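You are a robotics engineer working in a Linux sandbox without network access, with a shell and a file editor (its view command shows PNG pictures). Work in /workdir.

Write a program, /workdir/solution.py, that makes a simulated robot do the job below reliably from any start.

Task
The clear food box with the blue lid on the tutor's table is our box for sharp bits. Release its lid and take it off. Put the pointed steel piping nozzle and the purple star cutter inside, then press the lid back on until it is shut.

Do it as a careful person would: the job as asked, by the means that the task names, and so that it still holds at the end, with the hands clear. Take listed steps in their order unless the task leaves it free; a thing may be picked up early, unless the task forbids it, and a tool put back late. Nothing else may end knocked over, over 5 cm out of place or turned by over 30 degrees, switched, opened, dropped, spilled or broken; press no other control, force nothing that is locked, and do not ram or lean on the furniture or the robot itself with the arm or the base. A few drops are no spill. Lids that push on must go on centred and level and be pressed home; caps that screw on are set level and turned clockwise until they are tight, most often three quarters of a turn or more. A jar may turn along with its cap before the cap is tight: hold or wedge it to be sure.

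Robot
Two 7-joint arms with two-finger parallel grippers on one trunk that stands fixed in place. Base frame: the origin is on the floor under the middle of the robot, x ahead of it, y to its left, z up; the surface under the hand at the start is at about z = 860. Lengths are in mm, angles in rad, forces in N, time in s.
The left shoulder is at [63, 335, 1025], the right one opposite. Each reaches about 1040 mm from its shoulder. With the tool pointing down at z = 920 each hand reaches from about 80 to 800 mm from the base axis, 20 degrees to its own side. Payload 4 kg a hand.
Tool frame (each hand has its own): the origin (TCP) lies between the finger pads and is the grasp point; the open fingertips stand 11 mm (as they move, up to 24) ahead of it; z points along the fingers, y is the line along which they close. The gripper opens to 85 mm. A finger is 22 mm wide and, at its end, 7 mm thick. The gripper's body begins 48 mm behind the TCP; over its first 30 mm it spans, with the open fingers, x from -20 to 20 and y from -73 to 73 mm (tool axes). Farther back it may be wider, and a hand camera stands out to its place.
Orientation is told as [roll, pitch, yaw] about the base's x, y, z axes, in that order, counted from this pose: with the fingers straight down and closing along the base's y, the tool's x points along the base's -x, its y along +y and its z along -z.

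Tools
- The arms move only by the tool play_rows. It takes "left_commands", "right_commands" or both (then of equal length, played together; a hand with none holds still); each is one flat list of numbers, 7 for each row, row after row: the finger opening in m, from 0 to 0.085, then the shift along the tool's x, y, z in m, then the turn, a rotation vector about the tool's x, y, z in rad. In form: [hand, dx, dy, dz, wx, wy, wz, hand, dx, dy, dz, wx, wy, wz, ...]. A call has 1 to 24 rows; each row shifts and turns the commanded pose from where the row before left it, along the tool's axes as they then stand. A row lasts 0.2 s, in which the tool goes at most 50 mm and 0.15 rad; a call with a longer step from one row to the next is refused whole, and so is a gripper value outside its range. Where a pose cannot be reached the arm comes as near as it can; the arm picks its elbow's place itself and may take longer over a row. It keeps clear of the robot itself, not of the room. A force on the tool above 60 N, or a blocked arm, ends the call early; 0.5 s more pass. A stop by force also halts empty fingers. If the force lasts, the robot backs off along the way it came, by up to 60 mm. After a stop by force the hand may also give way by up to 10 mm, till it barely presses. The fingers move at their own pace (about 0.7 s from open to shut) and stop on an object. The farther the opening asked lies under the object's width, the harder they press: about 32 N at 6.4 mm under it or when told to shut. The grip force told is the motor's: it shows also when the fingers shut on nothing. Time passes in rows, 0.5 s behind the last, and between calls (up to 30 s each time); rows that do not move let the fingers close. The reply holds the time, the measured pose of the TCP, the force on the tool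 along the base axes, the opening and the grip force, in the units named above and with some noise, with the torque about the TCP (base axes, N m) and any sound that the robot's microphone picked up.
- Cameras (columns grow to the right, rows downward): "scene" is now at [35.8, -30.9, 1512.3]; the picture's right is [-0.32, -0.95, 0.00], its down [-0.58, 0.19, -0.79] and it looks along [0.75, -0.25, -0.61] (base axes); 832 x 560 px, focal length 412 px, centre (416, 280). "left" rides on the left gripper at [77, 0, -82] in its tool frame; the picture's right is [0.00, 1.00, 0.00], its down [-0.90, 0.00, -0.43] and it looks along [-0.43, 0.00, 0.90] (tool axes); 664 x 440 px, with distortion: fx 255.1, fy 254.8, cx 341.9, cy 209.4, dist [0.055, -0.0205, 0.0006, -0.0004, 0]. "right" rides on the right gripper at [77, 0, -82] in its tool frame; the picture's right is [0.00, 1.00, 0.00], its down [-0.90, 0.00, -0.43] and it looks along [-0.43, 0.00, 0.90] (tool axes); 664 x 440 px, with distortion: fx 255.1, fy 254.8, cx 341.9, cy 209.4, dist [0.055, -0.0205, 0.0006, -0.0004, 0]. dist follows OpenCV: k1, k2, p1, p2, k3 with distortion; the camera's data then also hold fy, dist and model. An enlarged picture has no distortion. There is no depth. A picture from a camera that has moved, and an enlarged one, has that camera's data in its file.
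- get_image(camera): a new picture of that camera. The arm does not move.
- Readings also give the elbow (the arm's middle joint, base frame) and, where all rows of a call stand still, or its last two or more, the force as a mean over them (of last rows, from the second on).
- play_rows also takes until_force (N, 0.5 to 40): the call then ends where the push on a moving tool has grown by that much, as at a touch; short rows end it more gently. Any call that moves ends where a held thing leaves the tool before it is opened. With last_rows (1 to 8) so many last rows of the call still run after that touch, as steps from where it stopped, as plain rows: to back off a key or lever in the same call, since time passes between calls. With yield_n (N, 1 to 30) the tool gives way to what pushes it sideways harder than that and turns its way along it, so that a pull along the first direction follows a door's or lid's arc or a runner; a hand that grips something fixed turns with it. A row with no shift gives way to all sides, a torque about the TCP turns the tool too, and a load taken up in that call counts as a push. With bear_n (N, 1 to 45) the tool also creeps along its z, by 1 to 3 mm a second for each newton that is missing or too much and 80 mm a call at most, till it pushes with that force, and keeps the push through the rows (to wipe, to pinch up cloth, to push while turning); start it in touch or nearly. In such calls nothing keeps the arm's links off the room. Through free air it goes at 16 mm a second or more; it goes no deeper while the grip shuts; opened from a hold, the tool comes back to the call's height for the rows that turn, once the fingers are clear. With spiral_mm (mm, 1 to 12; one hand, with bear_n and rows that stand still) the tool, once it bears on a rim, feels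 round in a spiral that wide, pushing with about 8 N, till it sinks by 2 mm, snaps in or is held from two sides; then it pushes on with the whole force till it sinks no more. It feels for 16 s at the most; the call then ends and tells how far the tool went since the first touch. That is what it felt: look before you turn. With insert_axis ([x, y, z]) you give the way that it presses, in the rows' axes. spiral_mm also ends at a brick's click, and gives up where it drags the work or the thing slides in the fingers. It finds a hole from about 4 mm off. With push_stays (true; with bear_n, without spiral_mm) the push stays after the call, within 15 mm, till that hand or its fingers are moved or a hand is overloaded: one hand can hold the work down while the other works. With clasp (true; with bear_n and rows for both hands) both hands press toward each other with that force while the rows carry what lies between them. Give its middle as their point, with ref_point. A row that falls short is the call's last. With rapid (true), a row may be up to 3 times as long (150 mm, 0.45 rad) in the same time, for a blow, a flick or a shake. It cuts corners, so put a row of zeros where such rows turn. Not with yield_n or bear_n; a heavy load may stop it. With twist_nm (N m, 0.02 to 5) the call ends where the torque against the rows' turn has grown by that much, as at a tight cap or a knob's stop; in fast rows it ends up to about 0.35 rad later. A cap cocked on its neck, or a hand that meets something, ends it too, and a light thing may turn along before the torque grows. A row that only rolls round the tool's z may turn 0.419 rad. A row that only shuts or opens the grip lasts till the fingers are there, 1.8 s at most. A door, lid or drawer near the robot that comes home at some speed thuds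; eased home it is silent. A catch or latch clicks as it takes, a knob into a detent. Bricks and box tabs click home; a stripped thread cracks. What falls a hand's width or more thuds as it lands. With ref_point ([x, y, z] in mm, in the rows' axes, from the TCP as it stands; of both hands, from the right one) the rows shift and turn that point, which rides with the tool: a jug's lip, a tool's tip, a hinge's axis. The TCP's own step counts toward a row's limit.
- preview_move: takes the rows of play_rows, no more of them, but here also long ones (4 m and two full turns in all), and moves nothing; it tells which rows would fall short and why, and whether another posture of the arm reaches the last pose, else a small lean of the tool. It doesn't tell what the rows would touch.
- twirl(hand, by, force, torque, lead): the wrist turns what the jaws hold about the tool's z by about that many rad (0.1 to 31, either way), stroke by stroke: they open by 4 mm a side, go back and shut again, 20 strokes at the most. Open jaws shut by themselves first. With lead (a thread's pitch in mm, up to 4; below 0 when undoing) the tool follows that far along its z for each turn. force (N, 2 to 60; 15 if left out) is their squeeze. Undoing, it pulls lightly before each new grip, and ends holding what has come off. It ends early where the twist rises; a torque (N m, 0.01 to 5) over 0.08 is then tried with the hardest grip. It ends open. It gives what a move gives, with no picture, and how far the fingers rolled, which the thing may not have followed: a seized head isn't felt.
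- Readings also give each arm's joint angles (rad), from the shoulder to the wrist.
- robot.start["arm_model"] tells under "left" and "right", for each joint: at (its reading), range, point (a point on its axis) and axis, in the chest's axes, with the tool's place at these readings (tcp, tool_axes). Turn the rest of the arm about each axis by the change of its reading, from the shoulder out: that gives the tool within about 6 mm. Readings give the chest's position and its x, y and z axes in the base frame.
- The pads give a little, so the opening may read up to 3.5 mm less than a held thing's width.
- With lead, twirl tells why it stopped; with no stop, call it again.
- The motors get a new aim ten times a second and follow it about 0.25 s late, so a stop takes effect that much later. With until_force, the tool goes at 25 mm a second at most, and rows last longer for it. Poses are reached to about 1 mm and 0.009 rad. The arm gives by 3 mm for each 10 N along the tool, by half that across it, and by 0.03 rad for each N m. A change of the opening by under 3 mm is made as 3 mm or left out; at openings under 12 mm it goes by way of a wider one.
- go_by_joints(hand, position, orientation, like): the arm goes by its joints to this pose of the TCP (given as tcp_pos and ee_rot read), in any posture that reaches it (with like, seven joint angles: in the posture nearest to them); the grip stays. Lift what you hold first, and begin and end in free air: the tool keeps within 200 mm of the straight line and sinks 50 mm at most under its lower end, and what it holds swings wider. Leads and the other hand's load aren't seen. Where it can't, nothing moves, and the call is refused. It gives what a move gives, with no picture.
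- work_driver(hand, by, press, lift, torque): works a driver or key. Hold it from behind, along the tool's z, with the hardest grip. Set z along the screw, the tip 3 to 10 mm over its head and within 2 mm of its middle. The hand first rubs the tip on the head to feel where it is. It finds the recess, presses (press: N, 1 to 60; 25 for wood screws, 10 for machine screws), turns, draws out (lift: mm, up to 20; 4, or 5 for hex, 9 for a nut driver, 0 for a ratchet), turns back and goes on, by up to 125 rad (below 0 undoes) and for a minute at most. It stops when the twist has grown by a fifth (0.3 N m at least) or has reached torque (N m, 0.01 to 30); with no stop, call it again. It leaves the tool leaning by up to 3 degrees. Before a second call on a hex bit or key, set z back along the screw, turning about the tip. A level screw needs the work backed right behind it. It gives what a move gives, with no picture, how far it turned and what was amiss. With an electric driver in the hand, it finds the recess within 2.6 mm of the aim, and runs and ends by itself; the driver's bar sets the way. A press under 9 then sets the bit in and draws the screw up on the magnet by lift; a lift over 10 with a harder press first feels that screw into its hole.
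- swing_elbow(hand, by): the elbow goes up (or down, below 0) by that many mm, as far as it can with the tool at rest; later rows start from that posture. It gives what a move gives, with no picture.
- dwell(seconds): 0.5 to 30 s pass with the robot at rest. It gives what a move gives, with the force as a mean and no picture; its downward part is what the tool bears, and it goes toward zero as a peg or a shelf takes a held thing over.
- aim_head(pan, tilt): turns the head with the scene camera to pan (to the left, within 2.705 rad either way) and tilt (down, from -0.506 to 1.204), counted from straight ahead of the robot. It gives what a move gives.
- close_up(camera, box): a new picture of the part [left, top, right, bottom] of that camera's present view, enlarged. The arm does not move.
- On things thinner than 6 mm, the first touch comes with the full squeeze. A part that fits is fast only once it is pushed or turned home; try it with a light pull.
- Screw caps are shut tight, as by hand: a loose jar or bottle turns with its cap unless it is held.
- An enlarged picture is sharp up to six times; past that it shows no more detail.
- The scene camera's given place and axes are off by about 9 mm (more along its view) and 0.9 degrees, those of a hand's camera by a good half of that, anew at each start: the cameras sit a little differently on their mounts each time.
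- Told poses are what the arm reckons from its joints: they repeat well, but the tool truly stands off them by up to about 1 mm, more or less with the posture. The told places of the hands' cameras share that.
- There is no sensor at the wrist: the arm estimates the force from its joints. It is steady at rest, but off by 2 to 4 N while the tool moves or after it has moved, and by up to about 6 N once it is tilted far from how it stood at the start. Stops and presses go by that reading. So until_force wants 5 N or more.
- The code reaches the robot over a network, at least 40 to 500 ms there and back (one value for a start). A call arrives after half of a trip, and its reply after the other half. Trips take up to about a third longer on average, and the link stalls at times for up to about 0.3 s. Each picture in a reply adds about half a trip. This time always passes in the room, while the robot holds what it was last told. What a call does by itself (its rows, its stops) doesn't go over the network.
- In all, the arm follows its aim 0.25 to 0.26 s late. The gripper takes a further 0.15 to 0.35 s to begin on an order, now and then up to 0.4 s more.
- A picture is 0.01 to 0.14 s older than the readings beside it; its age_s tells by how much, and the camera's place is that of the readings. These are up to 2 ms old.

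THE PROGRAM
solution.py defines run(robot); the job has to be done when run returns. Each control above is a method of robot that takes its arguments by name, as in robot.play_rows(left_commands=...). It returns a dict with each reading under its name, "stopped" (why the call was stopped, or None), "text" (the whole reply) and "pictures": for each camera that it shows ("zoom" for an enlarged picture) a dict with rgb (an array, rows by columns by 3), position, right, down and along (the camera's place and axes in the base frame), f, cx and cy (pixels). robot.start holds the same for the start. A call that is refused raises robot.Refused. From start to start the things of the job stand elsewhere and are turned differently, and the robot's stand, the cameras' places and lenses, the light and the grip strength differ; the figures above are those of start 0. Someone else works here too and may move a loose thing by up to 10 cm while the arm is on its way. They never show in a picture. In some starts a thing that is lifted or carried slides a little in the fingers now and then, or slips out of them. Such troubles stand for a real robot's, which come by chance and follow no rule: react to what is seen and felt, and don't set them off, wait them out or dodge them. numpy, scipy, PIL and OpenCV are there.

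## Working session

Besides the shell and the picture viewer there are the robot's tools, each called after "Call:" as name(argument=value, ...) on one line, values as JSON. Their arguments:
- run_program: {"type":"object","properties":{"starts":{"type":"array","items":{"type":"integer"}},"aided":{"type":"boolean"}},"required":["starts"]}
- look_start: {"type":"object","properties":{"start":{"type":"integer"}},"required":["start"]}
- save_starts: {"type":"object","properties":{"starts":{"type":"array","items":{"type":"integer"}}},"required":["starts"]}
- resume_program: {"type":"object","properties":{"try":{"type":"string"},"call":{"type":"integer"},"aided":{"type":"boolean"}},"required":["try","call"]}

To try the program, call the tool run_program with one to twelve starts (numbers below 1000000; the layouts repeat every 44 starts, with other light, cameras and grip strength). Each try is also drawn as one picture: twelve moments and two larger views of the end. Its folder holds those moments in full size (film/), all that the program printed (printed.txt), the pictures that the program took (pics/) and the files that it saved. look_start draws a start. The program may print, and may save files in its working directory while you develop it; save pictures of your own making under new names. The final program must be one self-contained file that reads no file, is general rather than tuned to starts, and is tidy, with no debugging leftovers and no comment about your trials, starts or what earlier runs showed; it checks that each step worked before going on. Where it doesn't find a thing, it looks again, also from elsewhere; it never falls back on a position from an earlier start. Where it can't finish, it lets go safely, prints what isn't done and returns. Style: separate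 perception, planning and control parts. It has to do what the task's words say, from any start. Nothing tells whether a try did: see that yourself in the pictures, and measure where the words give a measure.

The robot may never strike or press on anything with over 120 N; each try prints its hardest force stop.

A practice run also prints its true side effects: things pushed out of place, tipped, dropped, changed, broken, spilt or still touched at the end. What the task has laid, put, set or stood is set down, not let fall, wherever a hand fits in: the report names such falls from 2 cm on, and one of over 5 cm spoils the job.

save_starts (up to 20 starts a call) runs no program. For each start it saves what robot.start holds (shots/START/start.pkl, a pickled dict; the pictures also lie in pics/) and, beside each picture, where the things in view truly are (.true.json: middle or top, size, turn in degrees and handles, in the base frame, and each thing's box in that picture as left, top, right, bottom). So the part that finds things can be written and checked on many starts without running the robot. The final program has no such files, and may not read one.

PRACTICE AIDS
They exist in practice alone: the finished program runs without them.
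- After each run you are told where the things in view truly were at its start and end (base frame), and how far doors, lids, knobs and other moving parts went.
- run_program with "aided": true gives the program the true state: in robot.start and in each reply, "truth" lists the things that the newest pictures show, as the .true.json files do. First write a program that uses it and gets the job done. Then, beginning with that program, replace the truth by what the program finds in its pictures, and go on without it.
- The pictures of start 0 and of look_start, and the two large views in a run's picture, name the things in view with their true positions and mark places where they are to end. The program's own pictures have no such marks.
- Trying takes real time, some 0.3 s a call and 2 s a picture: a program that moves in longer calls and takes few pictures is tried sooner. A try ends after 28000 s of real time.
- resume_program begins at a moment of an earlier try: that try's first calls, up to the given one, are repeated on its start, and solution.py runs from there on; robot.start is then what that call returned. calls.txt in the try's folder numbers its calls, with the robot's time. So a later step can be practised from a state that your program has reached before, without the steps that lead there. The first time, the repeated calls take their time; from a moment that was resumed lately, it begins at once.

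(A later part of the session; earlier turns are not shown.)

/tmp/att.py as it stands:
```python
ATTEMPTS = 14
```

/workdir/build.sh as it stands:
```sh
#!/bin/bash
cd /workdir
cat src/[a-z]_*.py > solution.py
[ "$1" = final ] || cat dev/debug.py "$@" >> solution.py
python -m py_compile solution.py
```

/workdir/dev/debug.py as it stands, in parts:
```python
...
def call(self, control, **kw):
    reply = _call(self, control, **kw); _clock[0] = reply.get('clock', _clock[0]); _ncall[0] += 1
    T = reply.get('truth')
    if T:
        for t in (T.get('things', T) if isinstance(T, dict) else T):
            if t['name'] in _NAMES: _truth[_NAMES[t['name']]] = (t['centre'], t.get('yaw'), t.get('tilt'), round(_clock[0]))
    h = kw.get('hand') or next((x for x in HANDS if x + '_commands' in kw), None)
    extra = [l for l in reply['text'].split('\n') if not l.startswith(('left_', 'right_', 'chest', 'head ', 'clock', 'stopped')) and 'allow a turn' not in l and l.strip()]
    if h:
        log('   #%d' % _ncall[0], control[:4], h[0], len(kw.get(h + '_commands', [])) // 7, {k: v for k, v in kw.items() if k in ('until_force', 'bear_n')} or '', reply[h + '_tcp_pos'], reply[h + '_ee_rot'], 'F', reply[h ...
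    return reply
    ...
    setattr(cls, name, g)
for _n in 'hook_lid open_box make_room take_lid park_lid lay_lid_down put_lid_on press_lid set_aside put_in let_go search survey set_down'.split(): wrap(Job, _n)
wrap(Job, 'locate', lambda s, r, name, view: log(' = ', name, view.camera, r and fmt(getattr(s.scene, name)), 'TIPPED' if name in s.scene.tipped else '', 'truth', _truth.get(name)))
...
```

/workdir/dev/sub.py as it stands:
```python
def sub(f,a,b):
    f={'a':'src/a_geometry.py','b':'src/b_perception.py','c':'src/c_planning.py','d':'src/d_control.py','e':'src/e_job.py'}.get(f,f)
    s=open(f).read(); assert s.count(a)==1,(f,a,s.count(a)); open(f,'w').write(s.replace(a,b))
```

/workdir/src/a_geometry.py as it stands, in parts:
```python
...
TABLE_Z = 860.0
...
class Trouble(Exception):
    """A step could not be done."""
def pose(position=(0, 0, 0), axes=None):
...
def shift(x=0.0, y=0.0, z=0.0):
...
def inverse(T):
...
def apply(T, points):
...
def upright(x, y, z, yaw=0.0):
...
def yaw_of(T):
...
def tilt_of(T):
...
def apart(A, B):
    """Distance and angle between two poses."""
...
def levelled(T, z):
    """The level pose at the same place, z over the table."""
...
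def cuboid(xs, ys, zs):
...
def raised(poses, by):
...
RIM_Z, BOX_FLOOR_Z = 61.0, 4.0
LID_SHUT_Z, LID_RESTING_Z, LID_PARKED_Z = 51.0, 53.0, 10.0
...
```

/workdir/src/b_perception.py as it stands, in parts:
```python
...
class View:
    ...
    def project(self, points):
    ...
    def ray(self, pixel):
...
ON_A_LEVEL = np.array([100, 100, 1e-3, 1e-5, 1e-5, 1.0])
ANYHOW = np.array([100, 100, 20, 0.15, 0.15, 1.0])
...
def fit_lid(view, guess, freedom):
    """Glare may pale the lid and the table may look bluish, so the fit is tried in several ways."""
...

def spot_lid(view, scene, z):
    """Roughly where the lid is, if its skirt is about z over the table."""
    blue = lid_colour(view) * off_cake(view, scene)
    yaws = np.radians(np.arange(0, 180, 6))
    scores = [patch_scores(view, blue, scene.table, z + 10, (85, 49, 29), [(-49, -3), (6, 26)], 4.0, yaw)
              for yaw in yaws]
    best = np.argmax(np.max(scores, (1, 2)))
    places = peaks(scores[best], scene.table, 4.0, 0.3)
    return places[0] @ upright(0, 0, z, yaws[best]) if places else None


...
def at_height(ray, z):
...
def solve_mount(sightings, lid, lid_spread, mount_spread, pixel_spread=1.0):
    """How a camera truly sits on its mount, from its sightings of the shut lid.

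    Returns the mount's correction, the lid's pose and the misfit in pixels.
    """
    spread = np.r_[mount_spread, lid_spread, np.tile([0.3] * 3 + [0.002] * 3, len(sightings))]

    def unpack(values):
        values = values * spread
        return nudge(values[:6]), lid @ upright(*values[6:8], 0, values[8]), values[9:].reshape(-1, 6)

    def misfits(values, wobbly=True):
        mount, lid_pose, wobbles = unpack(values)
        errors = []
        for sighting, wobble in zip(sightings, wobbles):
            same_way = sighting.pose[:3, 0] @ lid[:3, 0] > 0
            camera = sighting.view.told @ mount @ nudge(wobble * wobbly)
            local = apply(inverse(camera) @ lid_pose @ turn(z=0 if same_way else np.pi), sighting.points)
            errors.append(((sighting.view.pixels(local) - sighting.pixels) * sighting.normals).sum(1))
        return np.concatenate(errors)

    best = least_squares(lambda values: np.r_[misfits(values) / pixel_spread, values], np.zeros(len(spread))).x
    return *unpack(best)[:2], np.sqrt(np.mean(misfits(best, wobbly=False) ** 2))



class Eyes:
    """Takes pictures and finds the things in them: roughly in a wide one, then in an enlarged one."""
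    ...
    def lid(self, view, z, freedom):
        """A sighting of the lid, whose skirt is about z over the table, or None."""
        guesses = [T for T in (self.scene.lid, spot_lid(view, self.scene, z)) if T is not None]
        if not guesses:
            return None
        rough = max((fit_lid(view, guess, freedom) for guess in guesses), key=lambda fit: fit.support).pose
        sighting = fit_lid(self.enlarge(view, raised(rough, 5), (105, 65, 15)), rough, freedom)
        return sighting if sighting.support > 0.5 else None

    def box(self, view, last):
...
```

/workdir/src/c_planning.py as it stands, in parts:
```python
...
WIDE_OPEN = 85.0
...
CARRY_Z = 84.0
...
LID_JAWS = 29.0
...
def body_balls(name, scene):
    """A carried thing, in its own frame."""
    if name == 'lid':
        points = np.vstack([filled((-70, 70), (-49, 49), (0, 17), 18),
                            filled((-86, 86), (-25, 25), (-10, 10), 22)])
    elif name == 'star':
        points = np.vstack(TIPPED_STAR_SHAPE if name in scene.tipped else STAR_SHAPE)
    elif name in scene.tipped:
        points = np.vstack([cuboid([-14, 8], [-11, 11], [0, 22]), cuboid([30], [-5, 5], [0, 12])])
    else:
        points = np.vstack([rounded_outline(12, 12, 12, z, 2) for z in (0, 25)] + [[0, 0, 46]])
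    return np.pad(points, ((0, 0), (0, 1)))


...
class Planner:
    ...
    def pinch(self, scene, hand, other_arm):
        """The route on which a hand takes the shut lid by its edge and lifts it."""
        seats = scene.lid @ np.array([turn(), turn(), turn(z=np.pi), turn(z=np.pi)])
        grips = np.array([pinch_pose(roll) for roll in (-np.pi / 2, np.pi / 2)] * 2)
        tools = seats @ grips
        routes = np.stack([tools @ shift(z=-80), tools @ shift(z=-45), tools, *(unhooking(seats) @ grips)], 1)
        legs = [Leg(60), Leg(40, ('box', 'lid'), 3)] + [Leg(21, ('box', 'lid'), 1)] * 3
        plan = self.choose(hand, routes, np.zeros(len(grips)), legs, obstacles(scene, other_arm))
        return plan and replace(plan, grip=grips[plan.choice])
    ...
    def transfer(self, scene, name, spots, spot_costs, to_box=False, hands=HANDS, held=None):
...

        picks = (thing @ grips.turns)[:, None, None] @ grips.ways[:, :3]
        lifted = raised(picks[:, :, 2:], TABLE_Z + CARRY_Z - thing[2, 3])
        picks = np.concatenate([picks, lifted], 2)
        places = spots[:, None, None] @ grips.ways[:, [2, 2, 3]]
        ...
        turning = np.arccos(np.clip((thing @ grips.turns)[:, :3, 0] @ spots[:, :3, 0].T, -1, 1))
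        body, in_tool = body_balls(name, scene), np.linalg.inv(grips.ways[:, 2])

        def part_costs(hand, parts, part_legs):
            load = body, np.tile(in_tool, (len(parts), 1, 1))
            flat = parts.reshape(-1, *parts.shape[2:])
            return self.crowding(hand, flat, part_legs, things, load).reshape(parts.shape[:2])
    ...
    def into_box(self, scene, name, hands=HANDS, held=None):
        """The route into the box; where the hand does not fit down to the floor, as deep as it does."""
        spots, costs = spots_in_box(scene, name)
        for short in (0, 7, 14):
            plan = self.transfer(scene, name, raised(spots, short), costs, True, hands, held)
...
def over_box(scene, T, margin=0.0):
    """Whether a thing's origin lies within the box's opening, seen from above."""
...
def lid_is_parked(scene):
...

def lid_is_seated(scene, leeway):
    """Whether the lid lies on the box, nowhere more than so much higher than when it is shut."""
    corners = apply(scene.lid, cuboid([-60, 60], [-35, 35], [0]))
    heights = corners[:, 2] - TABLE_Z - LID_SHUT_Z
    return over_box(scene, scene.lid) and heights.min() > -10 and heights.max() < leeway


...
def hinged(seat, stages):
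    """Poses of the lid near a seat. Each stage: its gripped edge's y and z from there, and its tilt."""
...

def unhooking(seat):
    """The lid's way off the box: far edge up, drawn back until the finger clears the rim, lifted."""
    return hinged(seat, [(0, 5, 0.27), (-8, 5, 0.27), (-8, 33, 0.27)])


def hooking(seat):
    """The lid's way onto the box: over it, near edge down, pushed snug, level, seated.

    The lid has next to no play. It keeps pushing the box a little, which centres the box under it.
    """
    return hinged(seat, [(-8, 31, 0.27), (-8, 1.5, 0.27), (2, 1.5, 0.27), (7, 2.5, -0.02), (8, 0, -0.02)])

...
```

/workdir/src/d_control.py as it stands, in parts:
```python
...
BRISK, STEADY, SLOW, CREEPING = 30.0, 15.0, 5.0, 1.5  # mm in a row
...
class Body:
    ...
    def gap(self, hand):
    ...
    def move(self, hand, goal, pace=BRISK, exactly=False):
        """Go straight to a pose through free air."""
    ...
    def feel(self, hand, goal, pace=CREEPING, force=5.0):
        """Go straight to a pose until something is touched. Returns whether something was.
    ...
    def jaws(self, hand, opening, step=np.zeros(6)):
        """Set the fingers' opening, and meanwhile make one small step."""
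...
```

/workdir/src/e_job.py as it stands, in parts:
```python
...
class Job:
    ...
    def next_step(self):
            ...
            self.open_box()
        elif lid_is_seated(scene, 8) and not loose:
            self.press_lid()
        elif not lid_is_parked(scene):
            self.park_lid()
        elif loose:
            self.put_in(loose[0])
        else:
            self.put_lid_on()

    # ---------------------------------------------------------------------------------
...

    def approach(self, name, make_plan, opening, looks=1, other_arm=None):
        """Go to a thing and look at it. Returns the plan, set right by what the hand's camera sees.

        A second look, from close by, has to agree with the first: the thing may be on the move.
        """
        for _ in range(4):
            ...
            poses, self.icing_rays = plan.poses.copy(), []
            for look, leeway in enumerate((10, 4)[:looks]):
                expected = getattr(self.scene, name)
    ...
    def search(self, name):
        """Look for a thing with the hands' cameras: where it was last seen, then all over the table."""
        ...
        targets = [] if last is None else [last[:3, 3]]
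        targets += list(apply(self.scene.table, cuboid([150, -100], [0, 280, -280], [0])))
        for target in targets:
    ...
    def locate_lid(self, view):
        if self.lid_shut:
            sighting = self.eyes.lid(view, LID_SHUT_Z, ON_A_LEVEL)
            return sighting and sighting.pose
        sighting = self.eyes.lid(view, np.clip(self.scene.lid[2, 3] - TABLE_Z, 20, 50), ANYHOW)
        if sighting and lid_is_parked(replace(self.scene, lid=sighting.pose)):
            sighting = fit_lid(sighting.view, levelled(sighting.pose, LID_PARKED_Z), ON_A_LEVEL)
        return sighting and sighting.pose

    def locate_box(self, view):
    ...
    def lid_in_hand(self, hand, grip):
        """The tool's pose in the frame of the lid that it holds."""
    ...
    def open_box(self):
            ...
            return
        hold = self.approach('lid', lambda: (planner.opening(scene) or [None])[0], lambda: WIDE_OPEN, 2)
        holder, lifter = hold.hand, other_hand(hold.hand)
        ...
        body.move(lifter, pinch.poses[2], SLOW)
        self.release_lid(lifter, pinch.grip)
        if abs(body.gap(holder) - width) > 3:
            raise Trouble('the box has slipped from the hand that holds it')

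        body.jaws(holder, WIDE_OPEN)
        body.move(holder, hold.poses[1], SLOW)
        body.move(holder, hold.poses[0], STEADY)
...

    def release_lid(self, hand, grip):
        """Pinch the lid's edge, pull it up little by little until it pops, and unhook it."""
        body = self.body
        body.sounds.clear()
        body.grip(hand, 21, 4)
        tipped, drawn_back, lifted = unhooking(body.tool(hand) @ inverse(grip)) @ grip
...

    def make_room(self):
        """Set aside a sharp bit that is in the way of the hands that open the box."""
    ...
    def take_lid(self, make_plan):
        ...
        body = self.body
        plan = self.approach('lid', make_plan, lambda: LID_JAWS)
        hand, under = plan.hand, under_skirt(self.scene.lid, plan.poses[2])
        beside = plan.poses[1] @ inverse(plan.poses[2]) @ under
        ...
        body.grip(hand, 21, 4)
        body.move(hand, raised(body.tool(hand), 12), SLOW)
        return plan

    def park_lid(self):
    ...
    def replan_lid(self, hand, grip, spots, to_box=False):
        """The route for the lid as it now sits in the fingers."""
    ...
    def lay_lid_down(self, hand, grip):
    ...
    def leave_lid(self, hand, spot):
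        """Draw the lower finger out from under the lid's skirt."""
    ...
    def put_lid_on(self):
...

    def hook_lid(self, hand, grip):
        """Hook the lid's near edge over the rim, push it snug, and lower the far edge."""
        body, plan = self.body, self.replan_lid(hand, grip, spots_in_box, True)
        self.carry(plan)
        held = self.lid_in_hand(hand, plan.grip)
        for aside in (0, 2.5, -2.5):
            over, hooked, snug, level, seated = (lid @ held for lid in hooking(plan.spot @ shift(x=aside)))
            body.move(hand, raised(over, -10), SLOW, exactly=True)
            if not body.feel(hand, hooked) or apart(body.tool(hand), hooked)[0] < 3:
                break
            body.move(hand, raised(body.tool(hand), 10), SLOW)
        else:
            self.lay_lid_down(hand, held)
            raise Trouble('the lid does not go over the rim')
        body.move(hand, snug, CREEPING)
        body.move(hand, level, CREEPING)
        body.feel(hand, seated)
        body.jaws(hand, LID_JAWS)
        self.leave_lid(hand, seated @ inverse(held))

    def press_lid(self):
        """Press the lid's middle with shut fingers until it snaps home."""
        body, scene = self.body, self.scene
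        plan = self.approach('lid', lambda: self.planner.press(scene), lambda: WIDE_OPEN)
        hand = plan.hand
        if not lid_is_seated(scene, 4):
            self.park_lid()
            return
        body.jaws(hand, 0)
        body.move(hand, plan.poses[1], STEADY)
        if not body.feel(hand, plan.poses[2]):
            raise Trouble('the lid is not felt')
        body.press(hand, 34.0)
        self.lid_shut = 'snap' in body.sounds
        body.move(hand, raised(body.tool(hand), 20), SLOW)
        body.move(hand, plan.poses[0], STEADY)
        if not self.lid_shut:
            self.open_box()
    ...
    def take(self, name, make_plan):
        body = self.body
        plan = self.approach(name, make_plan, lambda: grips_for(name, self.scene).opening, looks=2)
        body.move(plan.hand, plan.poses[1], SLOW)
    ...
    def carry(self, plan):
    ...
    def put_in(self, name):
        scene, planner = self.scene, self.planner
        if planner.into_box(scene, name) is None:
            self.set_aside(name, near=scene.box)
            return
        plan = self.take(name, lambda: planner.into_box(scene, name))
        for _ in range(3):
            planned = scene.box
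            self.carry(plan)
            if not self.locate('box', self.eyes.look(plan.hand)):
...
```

```bash
cd /workdir; cat dev/sub.py; cat > /tmp/ed.py <<'EOF'
from sub import sub
# --- perception
sub('b','''def spot_lid(view, scene, z):''','''def on_level(sighting, z):
    """The pose of a sighted lid that is known to lie level, with its skirt z over the table."""
    view = sighting.view
    place = at_height(view.ray(view.project(sighting.pose[:3, 3])), TABLE_Z + z)
    return fit_lid(view, upright(*place, yaw_of(sighting.pose)), ON_A_LEVEL).pose


def spot_lid(view, scene, z):''')
sub('b','''        return sighting if sighting.support > 0.5 else None
''','''        plausible = -25 < sighting.pose[2, 3] - TABLE_Z < 110 and tilt_of(sighting.pose) < 0.9
        return sighting if plausible and sighting.support > 0.5 else None
''')
sub('b',"wobbly=False) ** 2))\n\n\n\n","wobbly=False) ** 2))\n\n\n")
# --- planning
sub('c','''def lid_is_seated(scene, leeway):
    """Whether the lid lies on the box, nowhere more than so much higher than when it is shut."""
    corners = apply(scene.lid, cuboid([-60, 60], [-35, 35], [0]))
    heights = corners[:, 2] - TABLE_Z - LID_SHUT_Z
    return over_box(scene, scene.lid) and heights.min() > -10 and heights.max() < leeway
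''','''def lid_is_seated(lid):
    """Whether the lid's skirt is down over the rim all round."""
    return tilt_of(lid) < 0.06 and abs(lid[2, 3] - TABLE_Z - LID_SHUT_Z) < 7
''')
sub('c','''def unhooking(seat):
    """The lid's way off the box: far edge up, drawn back until the finger clears the rim, lifted."""
    return hinged(seat, [(0, 5, 0.27), (-8, 5, 0.27), (-8, 33, 0.27)])
''','''def unhooking(lid):
    """The lid's way off the box: far edge up, drawn back until the finger clears the rim, lifted."""
    seat = upright(*apply(lid, np.array([0, -46, 0])), yaw_of(lid)) @ shift(y=46)
    return hinged(seat, [(1.5, 3, 0.27), (-8, 3, 0.27), (-8, 31, 0.27)])
''')
sub('c','''    """The lid's way onto the box: over it, near edge down, pushed snug, level, seated.
''','''    """The lid's way onto the box: over it, near edge down, pushed snug, half down, level, seated.
''')
sub('c','''[(-8, 31, 0.27), (-8, 1.5, 0.27), (2, 1.5, 0.27), (7, 2.5, -0.02), (8, 0, -0.02)])''',
'''[(-8, 31, 0.27), (-8, 1.5, 0.27), (2, 1.5, 0.27), (3, 2, 0.14), (8, 2.5, 0),
                         (8.5, 0, -0.02)])''')
sub('c','''        routes = np.stack([tools @ shift(z=-80), tools @ shift(z=-45), tools, *(unhooking(seats) @ grips)], 1)
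''','''        routes = np.array([[tool @ shift(z=-80), tool @ shift(z=-45), tool, *(unhooking(seat) @ grip)]
                           for tool, seat, grip in zip(tools, raised(seats, 2), grips)])
''')
sub('c','''        picks = (thing @ grips.turns)[:, None, None] @ grips.ways[:, :3]
        lifted = raised(picks[:, :, 2:], TABLE_Z + CARRY_Z - thing[2, 3])
''','''        body, in_tool = body_balls(name, scene), np.linalg.inv(grips.ways[:, 2])
        underside = apply(thing, body[:, :3])[:, 2].min() - body[:, 2].min()
        picks = (thing @ grips.turns)[:, None, None] @ grips.ways[:, :3]
        lifted = raised(picks[:, :, 2:], TABLE_Z + CARRY_Z - underside)
''')
sub('c',''' -1, 1))
        body, in_tool = body_balls(name, scene), np.linalg.inv(grips.ways[:, 2])
''',''' -1, 1))
''')
sub('c','for short in (0, 7, 14):','for short in (0, 7, 14, 21):')
sub('c','''    elif name == 'star':
        rows = [(x, y, BOX_FLOOR_Z, side * np.pi / 2 + askew, 0) for x in (-16, -12, -7, 0, 7, 12, 16)
                for y in (-5, 0, 5) for side in (-1, 1) for askew in (-0.12, 0, 0.12)]''','''    elif name == 'star':
        rows = [(x, y, BOX_FLOOR_Z, side * np.pi / 2 + askew, 0) for x in (-24, -16, -12, -7, 0, 7, 12, 16, 24)
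                for y in (-5, 0, 5) for side in (-1, 1) for askew in (-0.12, 0, 0.12)]''')
# --- job
sub('e','''        elif lid_is_seated(scene, 8) and not loose:
            self.press_lid()
        elif not lid_is_parked(scene):
            self.park_lid()
        elif loose:
            self.put_in(loose[0])
        else:
            self.put_lid_on()
''','''        elif lid_is_parked(scene):
            self.put_in(loose[0]) if loose else self.put_lid_on()
        elif over_box(scene, scene.lid) and not loose:
            self.press_lid()
        else:
            self.park_lid()
''')
sub('e','''            self.put_in(loose[0]) if loose else self.put_lid_on()
''','''            self.put_lid_on()
''')
sub('e','''        elif lid_is_parked(scene):
            self.put_lid_on()
''','''        elif lid_is_parked(scene) and loose:
            self.put_in(loose[0])
        elif lid_is_parked(scene):
            self.put_lid_on()
''')
sub('e','''opening, looks=1, other_arm=None):''','''opening, leeways=(10,), other_arm=None):''')
sub('e','''        A second look, from close by, has to agree with the first: the thing may be on the move.
''','''        Each look, the second from close by, has to agree with the one before within its leeway:
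        the thing may be on the move.
''')
sub('e','for look, leeway in enumerate((10, 4)[:looks]):','for look, leeway in enumerate(leeways):')
sub('e','lambda: WIDE_OPEN, 2)','lambda: WIDE_OPEN, (10, 4))')
sub('e','.opening, looks=2)','.opening, (10, 4))')
sub('e','cuboid([150, -100], [0, 280, -280], [0])','cuboid([200, 40, -120], [0, 280, -280], [0])')
sub('e','''            sighting = self.eyes.lid(view, LID_SHUT_Z, ON_A_LEVEL)
            return sighting and sighting.pose
        sighting = self.eyes.lid(view, np.clip(self.scene.lid[2, 3] - TABLE_Z, 20, 50), ANYHOW)
        if sighting and lid_is_parked(replace(self.scene, lid=sighting.pose)):
            sighting = fit_lid(sighting.view, levelled(sighting.pose, LID_PARKED_Z), ON_A_LEVEL)
        return sighting and sighting.pose
''','''            sighting = self.eyes.lid(view, LID_SHUT_Z, ANYHOW if self.to_measure else ON_A_LEVEL)
            return sighting and on_level(sighting, LID_SHUT_Z)
        sighting = self.eyes.lid(view, np.clip(self.scene.lid[2, 3] - TABLE_Z, 20, 50), ANYHOW)
        if sighting and lid_is_parked(replace(self.scene, lid=sighting.pose)):
            return on_level(sighting, LID_PARKED_Z)
        return sighting and sighting.pose
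''')
sub('e','''        self.release_lid(lifter, pinch.grip)
        if abs(body.gap(holder) - width) > 3:
            raise Trouble('the box has slipped from the hand that holds it')

        body.jaws(holder, WIDE_OPEN)
''','''        lid = self.pop_lid(lifter, pinch.grip)
        if abs(body.gap(holder) - width) > 3:
            raise Trouble('the box has slipped from the hand that holds it')

        # The lid would jam on a box that cannot give way while it is unhooked.
        body.jaws(holder, WIDE_OPEN)
        lifted = self.unhook_lid(lifter, lid, pinch.grip)
        body.grip(holder, 77, 5)
        if body.feel(lifter, lifted, SLOW, 10.0):
            raise Trouble('the lid has not come off')
        self.lid_shut = False

        body.jaws(holder, WIDE_OPEN)
''')
s=open('src/e_job.py').read()
a=s.index('    def release_lid('); b=s.index('    def make_room(')
s=s[:a]+'''    def pop_lid(self, hand, grip):
        """Pinch the lid's edge and pull it up little by little until it pops. Returns where it rests."""
        body = self.body
        body.sounds.clear()
        body.grip(hand, 21, 4)
        shut = body.tool(hand) @ inverse(grip)
        for _ in range(6 if self.lid_shut else 3):
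            if 'pop' not in body.sounds:
                body.move(hand, raised(body.tool(hand), 2.5), CREEPING)
        self.lid_shut &= 'pop' not in body.sounds
        if self.lid_shut:
            raise Trouble('the lid has not let go')
        return raised(shut, LID_RESTING_Z - LID_SHUT_Z)

    def unhook_lid(self, hand, lid, grip):
        """Tip the pinched lid and draw it back from the rim. Returns the pose to lift it to."""
        tipped, drawn_back, lifted = unhooking(lid) @ grip
        self.body.move(hand, tipped, SLOW)
        self.body.move(hand, drawn_back, SLOW)
        return lifted

'''+s[b:]
open('src/e_job.py','w').write(s)
sub('e','''        plan = self.approach('lid', make_plan, lambda: LID_JAWS)
''','''        parked = lid_is_parked(self.scene)
        plan = self.approach('lid', make_plan, lambda: LID_JAWS, (10,) if parked else (15, 10))
''')
sub('e','''        body.move(hand, raised(body.tool(hand), 12), SLOW)
        return plan
''','''        lifted = raised(body.tool(hand), 12)
        if not lid_is_parked(self.scene):
            lifted = self.unhook_lid(hand, body.tool(hand) @ inverse(plan.grip), plan.grip)
        body.move(hand, lifted, SLOW)
        return plan
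''')
sub('e','''        body = self.body
        parked = lid_is_parked(self.scene)
''','''        body, parked = self.body, lid_is_parked(self.scene)
''')
s=open('src/e_job.py').read()
a=s.index('    def hook_lid('); b=s.index('    def press_lid(')
s=s[:a]+'''    def hook_lid(self, hand, grip):
        """Carry the lid to the box and lower its near edge in front of the rim."""
        body, plan = self.body, self.replan_lid(hand, grip, spots_in_box, True)
        self.carry(plan)
        held = self.lid_in_hand(hand, plan.grip)
        for aside in (0, 2.5, -2.5):
            seat = plan.spot @ shift(x=aside)
            over, hooked = hooking(seat)[:2] @ held
            body.move(hand, raised(over, -10), SLOW, exactly=True)
            if not body.feel(hand, hooked) or apart(body.tool(hand), hooked)[0] < 3:
                self.seat_lid(hand, seat, held)
                return
            body.move(hand, raised(body.tool(hand), 10), SLOW)
        self.lay_lid_down(hand, held)
        raise Trouble('the lid does not go over the rim')

    def seat_lid(self, hand, seat, held):
        """Push the hooked lid snug and lower its far edge; once more if that lands on the rim."""
        body = self.body
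        for again in (False, True, True):
            if again:
                body.move(hand, hooking(seat)[1] @ held, 2 * CREEPING)
                held = self.lid_in_hand(hand, held)
            snug, half_down, level, seated = hooking(seat)[2:] @ held
            body.move(hand, snug, CREEPING)
            body.move(hand, half_down, 2 * CREEPING)
            body.move(hand, level, 2 * CREEPING)
            body.feel(hand, seated)
            lid = body.tool(hand) @ inverse(self.lid_in_hand(hand, held))
            seat = levelled(lid, LID_RESTING_Z)
            if lid_is_seated(lid):
                break
        self.scene.box = levelled(seat, 0)
        body.jaws(hand, LID_JAWS)
        self.leave_lid(hand, seat)

'''+s[b:]
open('src/e_job.py','w').write(s)
sub('e','if not lid_is_seated(scene, 4):','if not lid_is_seated(scene.lid):')
sub('e','''        scene, planner = self.scene, self.planner
        if planner.into_box(scene, name) is None:
''','''        scene, planner = self.scene, self.planner
        if over_box(scene, getattr(scene, name), 12):
            self.search(name)
            if over_box(scene, getattr(scene, name)):
                self.boxed.add(name)
                return
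        if planner.into_box(scene, name) is None:
''')
sub('dev/debug.py',"'hook_lid open_box","'hook_lid seat_lid open_box")
sub('dev/debug.py',"'F', reply[h + '_contact_force'],","'F', reply[h + '_contact_force'], 'M', reply[h + '_moment'],")
EOF
./py /tmp/ed.py; ./build.sh /tmp/att.py
```

```text
def sub(f,a,b):
    f={'a':'src/a_geometry.py','b':'src/b_perception.py','c':'src/c_planning.py','d':'src/d_control.py','e':'src/e_job.py'}.get(f,f)
    s=open(f).read(); assert s.count(a)==1,(f,a,s.count(a)); open(f,'w').write(s.replace(a,b))
```

Call:
run_program(starts=[14,15,16,19,20,21], aided=true)

```text
start 14: the program ran to its end; ended at 415 s after 213 calls; force stops 0; side effects: none; picture: runs/034_start14/film.png
truly, at the start (base frame, mm): food box middle [680.0, 99.0, 890.0], turned 90.0 degrees; used piping nozzle middle [543.0, 186.0, 881.0], turned 160.0 degrees; star cookie cutter middle [419.0, -213.0, 870.0], turned -121.0 degrees; right tutor socket switch middle [322.0, 227.0, 931.0], turned to -7.0 degrees (shut -7.0, open 7.0); left tutor socket switch middle [322.0, 183.0, 931.0], turned to -7.0 degrees (shut -7.0, open 7.0); plain cookie middle [460.0, -51.0, 864.0], turned 90.0 degrees; lid middle [680.0, 99.0, 919.0], turned 90.0 degrees; two-tier marbled cake middle [575.0, 585.0, 991.0], turned 90.0 degrees
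truly, at the end (base frame, mm): food box middle [687.0, 102.0, 890.0], turned 88.0 degrees; used piping nozzle middle [688.0, 153.0, 885.0], turned 166.0 degrees; star cookie cutter middle [688.0, 93.0, 874.0], turned -74.0 degrees; two-tier marbled cake middle [575.0, 585.0, 991.0], turned 90.0 degrees
truly, parts that move: right tutor socket switch turns from -7 (shut) to 7 (open) degrees: -7 at the start, -7 to -7 on the way, -7 at the end; left tutor socket switch turns from -7 (shut) to 7 (open) degrees: -7 at the start, -7 to -7 on the way, -7 at the end
Done: both sharp bits are in the shut box.

start 15: the program ran to its end; ended at 384 s after 209 calls; force stops 0; side effects: none; picture: runs/034_start15/film.png
truly, at the start (base frame, mm): food box middle [630.0, -115.0, 890.0], turned 90.0 degrees; used piping nozzle middle [752.0, 193.0, 881.0], turned 97.0 degrees; star cookie cutter middle [528.0, -417.0, 870.0], turned 120.0 degrees; right tutor socket switch middle [272.0, 77.0, 931.0], turned to -7.0 degrees (shut -7.0, open 7.0); left tutor socket switch middle [272.0, 33.0, 931.0], turned to -7.0 degrees (shut -7.0, open 7.0); plain cookie middle [410.0, -265.0, 864.0], turned 90.0 degrees; two-tier marbled cake middle [525.0, 435.0, 991.0], turned 90.0 degrees; lid middle [630.0, -115.0, 919.0], turned 90.0 degrees
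truly, at the end (base frame, mm): food box middle [637.0, -119.0, 890.0], turned 90.0 degrees; used piping nozzle middle [639.0, -72.0, 885.0], turned 97.0 degrees; star cookie cutter middle [639.0, -132.0, 874.0], turned 115.0 degrees; two-tier marbled cake middle [525.0, 435.0, 991.0], turned 90.0 degrees
truly, parts that move: right tutor socket switch turns from -7 (shut) to 7 (open) degrees: -7 at the start, -7 to -7 on the way, -7 at the end; left tutor socket switch turns from -7 (shut) to 7 (open) degrees: -7 at the start, -7 to -7 on the way, -7 at the end
Done: both sharp bits are in the shut box.

start 16: the program ran to its end; ended at 386 s after 220 calls; force stops 0; side effects: none; picture: runs/034_start16/film.png
truly, at the start (base frame, mm): food box middle [785.0, -20.0, 890.0], turned 90.0 degrees; used piping nozzle middle [559.0, 144.0, 881.0], turned 26.0 degrees; star cookie cutter middle [689.0, -104.0, 870.0], turned -150.0 degrees; right tutor socket switch middle [272.0, 77.0, 931.0], turned to -7.0 degrees (shut -7.0, open 7.0); left tutor socket switch middle [272.0, 33.0, 931.0], turned to -7.0 degrees (shut -7.0, open 7.0); plain cookie middle [565.0, -170.0, 864.0], turned 90.0 degrees; two-tier marbled cake middle [525.0, 435.0, 991.0], turned 90.0 degrees
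truly, at the end (base frame, mm): food box middle [795.0, -15.0, 890.0], turned 88.0 degrees; used piping nozzle middle [789.0, -55.0, 885.0], turned 1.0 degrees; star cookie cutter middle [789.0, 7.0, 874.0], turned -153.0 degrees; two-tier marbled cake middle [525.0, 435.0, 991.0], turned 90.0 degrees
truly, parts that move: right tutor socket switch turns from -7 (shut) to 7 (open) degrees: -7 at the start, -7 to -7 on the way, -7 at the end; left tutor socket switch turns from -7 (shut) to 7 (open) degrees: -7 at the start, -7 to -7 on the way, -7 at the end
Done: both sharp bits are in the shut box.

start 19: the program ran to its end; ended at 404 s after 214 calls; force stops 0; side effects: none; picture: runs/034_start19/film.png
truly, at the start (base frame, mm): food box middle [680.0, -155.0, 890.0], turned 90.0 degrees; used piping nozzle middle [607.0, -187.0, 881.0], turned 174.0 degrees; star cookie cutter middle [541.0, -115.0, 870.0], turned -29.0 degrees; left tutor socket switch middle [322.0, 83.0, 931.0], turned to -7.0 degrees (shut -7.0, open 7.0); right tutor socket switch middle [322.0, 127.0, 931.0], turned to -7.0 degrees (shut -7.0, open 7.0); plain cookie middle [460.0, -305.0, 864.0], turned 90.0 degrees; lid middle [680.0, -155.0, 919.0], turned 90.0 degrees
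truly, at the end (base frame, mm): food box middle [760.0, -111.0, 890.0], turned 90.0 degrees; used piping nozzle middle [759.0, -153.0, 885.0], turned 173.0 degrees; star cookie cutter middle [762.0, -97.0, 874.0], turned -29.0 degrees; two-tier marbled cake middle [575.0, 485.0, 991.0], turned 90.0 degrees
truly, parts that move: left tutor socket switch turns from -7 (shut) to 7 (open) degrees: -7 at the start, -7 to -7 on the way, -7 at the end; right tutor socket switch turns from -7 (shut) to 7 (open) degrees: -7 at the start, -7 to -7 on the way, -7 at the end
Done: both sharp bits are in the shut box.

start 20: the program ran to its end; ended at 378 s after 220 calls; force stops 0; side effects: none; picture: runs/034_start20/film.png
truly, at the start (base frame, mm): food box middle [628.0, -20.0, 890.0], turned 90.0 degrees; used piping nozzle middle [472.0, -6.0, 881.0], turned 147.0 degrees; star cookie cutter middle [706.0, -223.0, 870.0], turned -163.0 degrees; right tutor socket switch middle [322.0, 77.0, 931.0], turned to -7.0 degrees (shut -7.0, open 7.0); left tutor socket switch middle [322.0, 33.0, 931.0], turned to -7.0 degrees (shut -7.0, open 7.0); plain cookie middle [408.0, -170.0, 864.0], turned 90.0 degrees; lid middle [628.0, -20.0, 919.0], turned 90.0 degrees; two-tier marbled cake middle [575.0, 435.0, 991.0], turned 90.0 degrees
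truly, at the end (base frame, mm): food box middle [636.0, -19.0, 890.0], turned 92.0 degrees; used piping nozzle middle [638.0, -70.0, 885.0], turned 139.0 degrees; star cookie cutter middle [634.0, -11.0, 874.0], turned -141.0 degrees; two-tier marbled cake middle [575.0, 435.0, 991.0], turned 90.0 degrees
truly, parts that move: right tutor socket switch turns from -7 (shut) to 7 (open) degrees: -7 at the start, -7 to -7 on the way, -7 at the end; left tutor socket switch turns from -7 (shut) to 7 (open) degrees: -7 at the start, -7 to -7 on the way, -7 at the end
Done: both sharp bits are in the shut box.

start 21: the program ran to its end; ended at 350 s after 200 calls; force stops 0; side effects: none; picture: runs/034_start21/film.png
truly, at the start (base frame, mm): food box middle [630.0, -132.0, 890.0], turned 90.0 degrees; used piping nozzle middle [446.0, -94.0, 881.0], turned -98.0 degrees; star cookie cutter middle [742.0, -339.0, 870.0], turned -89.0 degrees; right tutor socket switch middle [272.0, 77.0, 931.0], turned to -7.0 degrees (shut -7.0, open 7.0); left tutor socket switch middle [272.0, 33.0, 931.0], turned to -7.0 degrees (shut -7.0, open 7.0); lid middle [630.0, -132.0, 919.0], turned 90.0 degrees; plain cookie middle [410.0, -282.0, 864.0], turned 90.0 degrees; two-tier marbled cake middle [525.0, 435.0, 991.0], turned 90.0 degrees
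truly, at the end (base frame, mm): food box middle [639.0, -129.0, 890.0], turned 89.0 degrees; used piping nozzle middle [640.0, -79.0, 885.0], turned -88.0 degrees; star cookie cutter middle [641.0, -137.0, 874.0], turned -72.0 degrees; two-tier marbled cake middle [525.0, 435.0, 991.0], turned 90.0 degrees
truly, parts that move: right tutor socket switch turns from -7 (shut) to 7 (open) degrees: -7 at the start, -7 to -7 on the way, -7 at the end; left tutor socket switch turns from -7 (shut) to 7 (open) degrees: -7 at the start, -7 to -7 on the way, -7 at the end
Done: both sharp bits are in the shut box.
```

```bash
cd /workdir; grep ' = \|>>\|PRINT\|heard' runs/034_start19/log.txt | grep -v mount | cut -c1-150 | head -40; for s in 14 15 16 19 20 21; do grep -A12 seat_lid runs/034_start$s/log.txt | grep 'in hand' | cut -c1-150; done
```

```text
  20.8 >> survey #7
  20.8  =  lid scene (656.9 -160.9 911.0 y89.7 t0.0)  truth ([680.0, -155.0, 919.0], 90.0, 0, 9)
  82.4 >> survey #40
  82.4  =  lid scene (681.8 -156.5 911.0 y89.9 t0.0)  truth ([680.0, -155.0, 919.0], 90.0, 0, 76)
  82.4  =  nozzle scene (608.7 -187.8 860.0 y0.0 t0.0)  truth ([607.0, -187.0, 881.0], 174.0, 0, 82)
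  82.4  =  star scene (537.6 -111.9 860.0 y43.1 t0.0)  truth ([541.0, -115.0, 870.0], -29.0, 0, 82)
  82.4 >> open_box #44
  94.0  =  lid right (680.8 -155.4 911.0 y90.4 t0.0)  truth ([680.0, -155.0, 919.0], 90.0, 0, 94)
  97.1  =  lid right (680.5 -150.8 911.0 y90.0 t0.0)  truth ([680.0, -155.0, 919.0], 90.0, 0, 97)
 101.2  =  lid right (681.0 -154.9 911.0 y90.5 t0.0)  truth ([680.0, -155.0, 919.0], 90.0, 0, 101)
 104.3  =  lid right (680.6 -155.9 911.0 y90.4 t0.0)  truth ([680.0, -155.0, 919.0], 90.0, 0, 104)
 122.0  =  lid left (680.5 -153.7 911.0 y90.9 t0.0)  truth ([681.0, -154.0, 919.0], 90.0, 0, 122)
 132.7    #72 play l 2  [623.4, -154.3, 935.3] [-0.976, 0.007, 1.592] F [-2.0, -2.7, -4.7] M [0.25, -0.5, 0.4] gap 20.7  ['heard: pop']
 154.6 >> lay_lid_down left #81
 154.6  =  in hand [-1.3  0.5 -0.4  0.6  0.2  0.2] (672.4 -152.3 955.2 y-88.3 t15.9) ([669.0, -154.0, 964.0], 91.0, 15, 155)
 178.4 >> survey #91
 178.4  =  lid scene (655.3 65.2 870.0 y-69.0 t0.0)  truth ([654.0, 63.0, 878.0], 111.0, 0, 172)
 178.4  =  box scene (680.5 -153.7 860.0 y90.9 t0.0)  truth ([682.0, -152.0, 890.0], 90.0, 0, 178)
 178.4  =  nozzle scene (608.8 -187.5 860.0 y0.0 t0.0)  truth ([607.0, -187.0, 881.0], 174.0, 0, 178)
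 178.4  =  star scene (537.7 -111.9 860.0 y43.0 t0.0)  truth ([541.0, -115.0, 870.0], -29.0, 0, 178)
 178.4 >> put_in nozzle #97
 193.8  =  nozzle right (607.8 -187.3 860.0 y0.0 t0.0)  truth ([607.0, -187.0, 881.0], 174.0, 0, 194)
 197.4  =  nozzle right (608.0 -187.5 860.0 y0.0 t0.0)  truth ([607.0, -187.0, 881.0], 174.0, 0, 197)
 210.1  =  box right (752.9 -111.5 860.0 y90.9 t0.0)  truth ([752.0, -112.0, 890.0], 90.0, 0, 210)
 217.3  =  box right (753.1 -113.2 860.0 y90.1 t0.0)  truth ([752.0, -112.0, 890.0], 90.0, 0, 217)
 217.3 >> set_down nozzle #115
 234.2  =  box right (752.9 -113.0 860.0 y90.1 t0.0)  truth ([752.0, -112.0, 890.0], 90.0, 0, 234)
 234.2  =  nozzle right (752.4 -154.6 864.0 y0.0 t0.0)  truth ([752.0, -154.0, 885.0], 174.0, 0, 234)
 240.8 >> survey #125
 240.8  =  lid scene (655.4 65.2 870.0 y-69.0 t0.0)  truth ([654.0, 63.0, 878.0], 111.0, 0, 234)
 240.8  =  box scene (752.9 -113.0 860.0 y90.1 t0.0)  truth ([752.0, -112.0, 890.0], 90.0, 0, 241)
 240.8  =  star scene (537.7 -111.9 860.0 y43.0 t0.0)  truth ([541.0, -115.0, 870.0], -29.0, 0, 241)
 240.8 >> put_in star #130
 253.3  =  star right (539.6 -114.5 860.0 y43.6 t0.0)  truth ([541.0, -115.0, 870.0], -29.0, 0, 253)
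 256.1  =  star right (540.0 -114.9 860.0 y43.5 t0.0)  truth ([541.0, -115.0, 870.0], -29.0, 0, 256)
 269.4  =  box right (753.1 -113.2 860.0 y90.4 t0.0)  truth ([752.0, -112.0, 890.0], 90.0, 0, 269)
 269.4 >> set_down star #144
 286.5  =  box right (752.9 -113.2 860.0 y90.6 t0.0)  truth ([752.0, -112.0, 890.0], 90.0, 0, 286)
 286.5  =  star right (752.8 -98.0 864.0 y-172.4 t0.0)  truth ([754.0, -98.0, 874.0], -29.0, 0, 286)
 293.0 >> survey #154
 361.0  =  in hand [ 0.2 -0.3  0.1 -0.6  0.1 -1. ] (688.1 101.7 912.8 y-92.6 t1.5) ([687.0, 101.0, 922.0], 87.0, 1, 361)
 336.4  =  in hand [ 0.5 -0.4 -0.4  0.1  0.1 -0.1] (638.3 -116.9 912.5 y-89.6 t0.7) ([638.0, -118.0, 921.0], 90.0, 1, 336)
 344.3  =  in hand [-0.5  0.3 -0.4 -0.3 -0.1 -0.6] (795.6 -15.5 913.2 y-91.6 t1.0) ([793.0, -16.0, 922.0], 88.0, 2, 344)
 356.6  =  in hand [ 0.4 -0.5 -0.3 -0.2 -0.3 -0.3] (760.6 -111.0 913.3 y-89.6 t1.1) ([761.0, -111.0, 922.0], 90.0, 2, 357)
 337.9  =  in hand [ 0.4 -0.1  0.1  0.1  0.1  0.5] (637.9 -16.6 912.8 y-89.8 t0.8) ([636.0, -19.0, 922.0], 93.0, 2, 338)
 310.2  =  in hand [-0.2 -0.6 -1.6 -1.  -0.1 -0.8] (640.7 -129.5 912.5 y-91.7 t1.9) ([640.0, -129.0, 922.0], 88.0, 1, 310)
```

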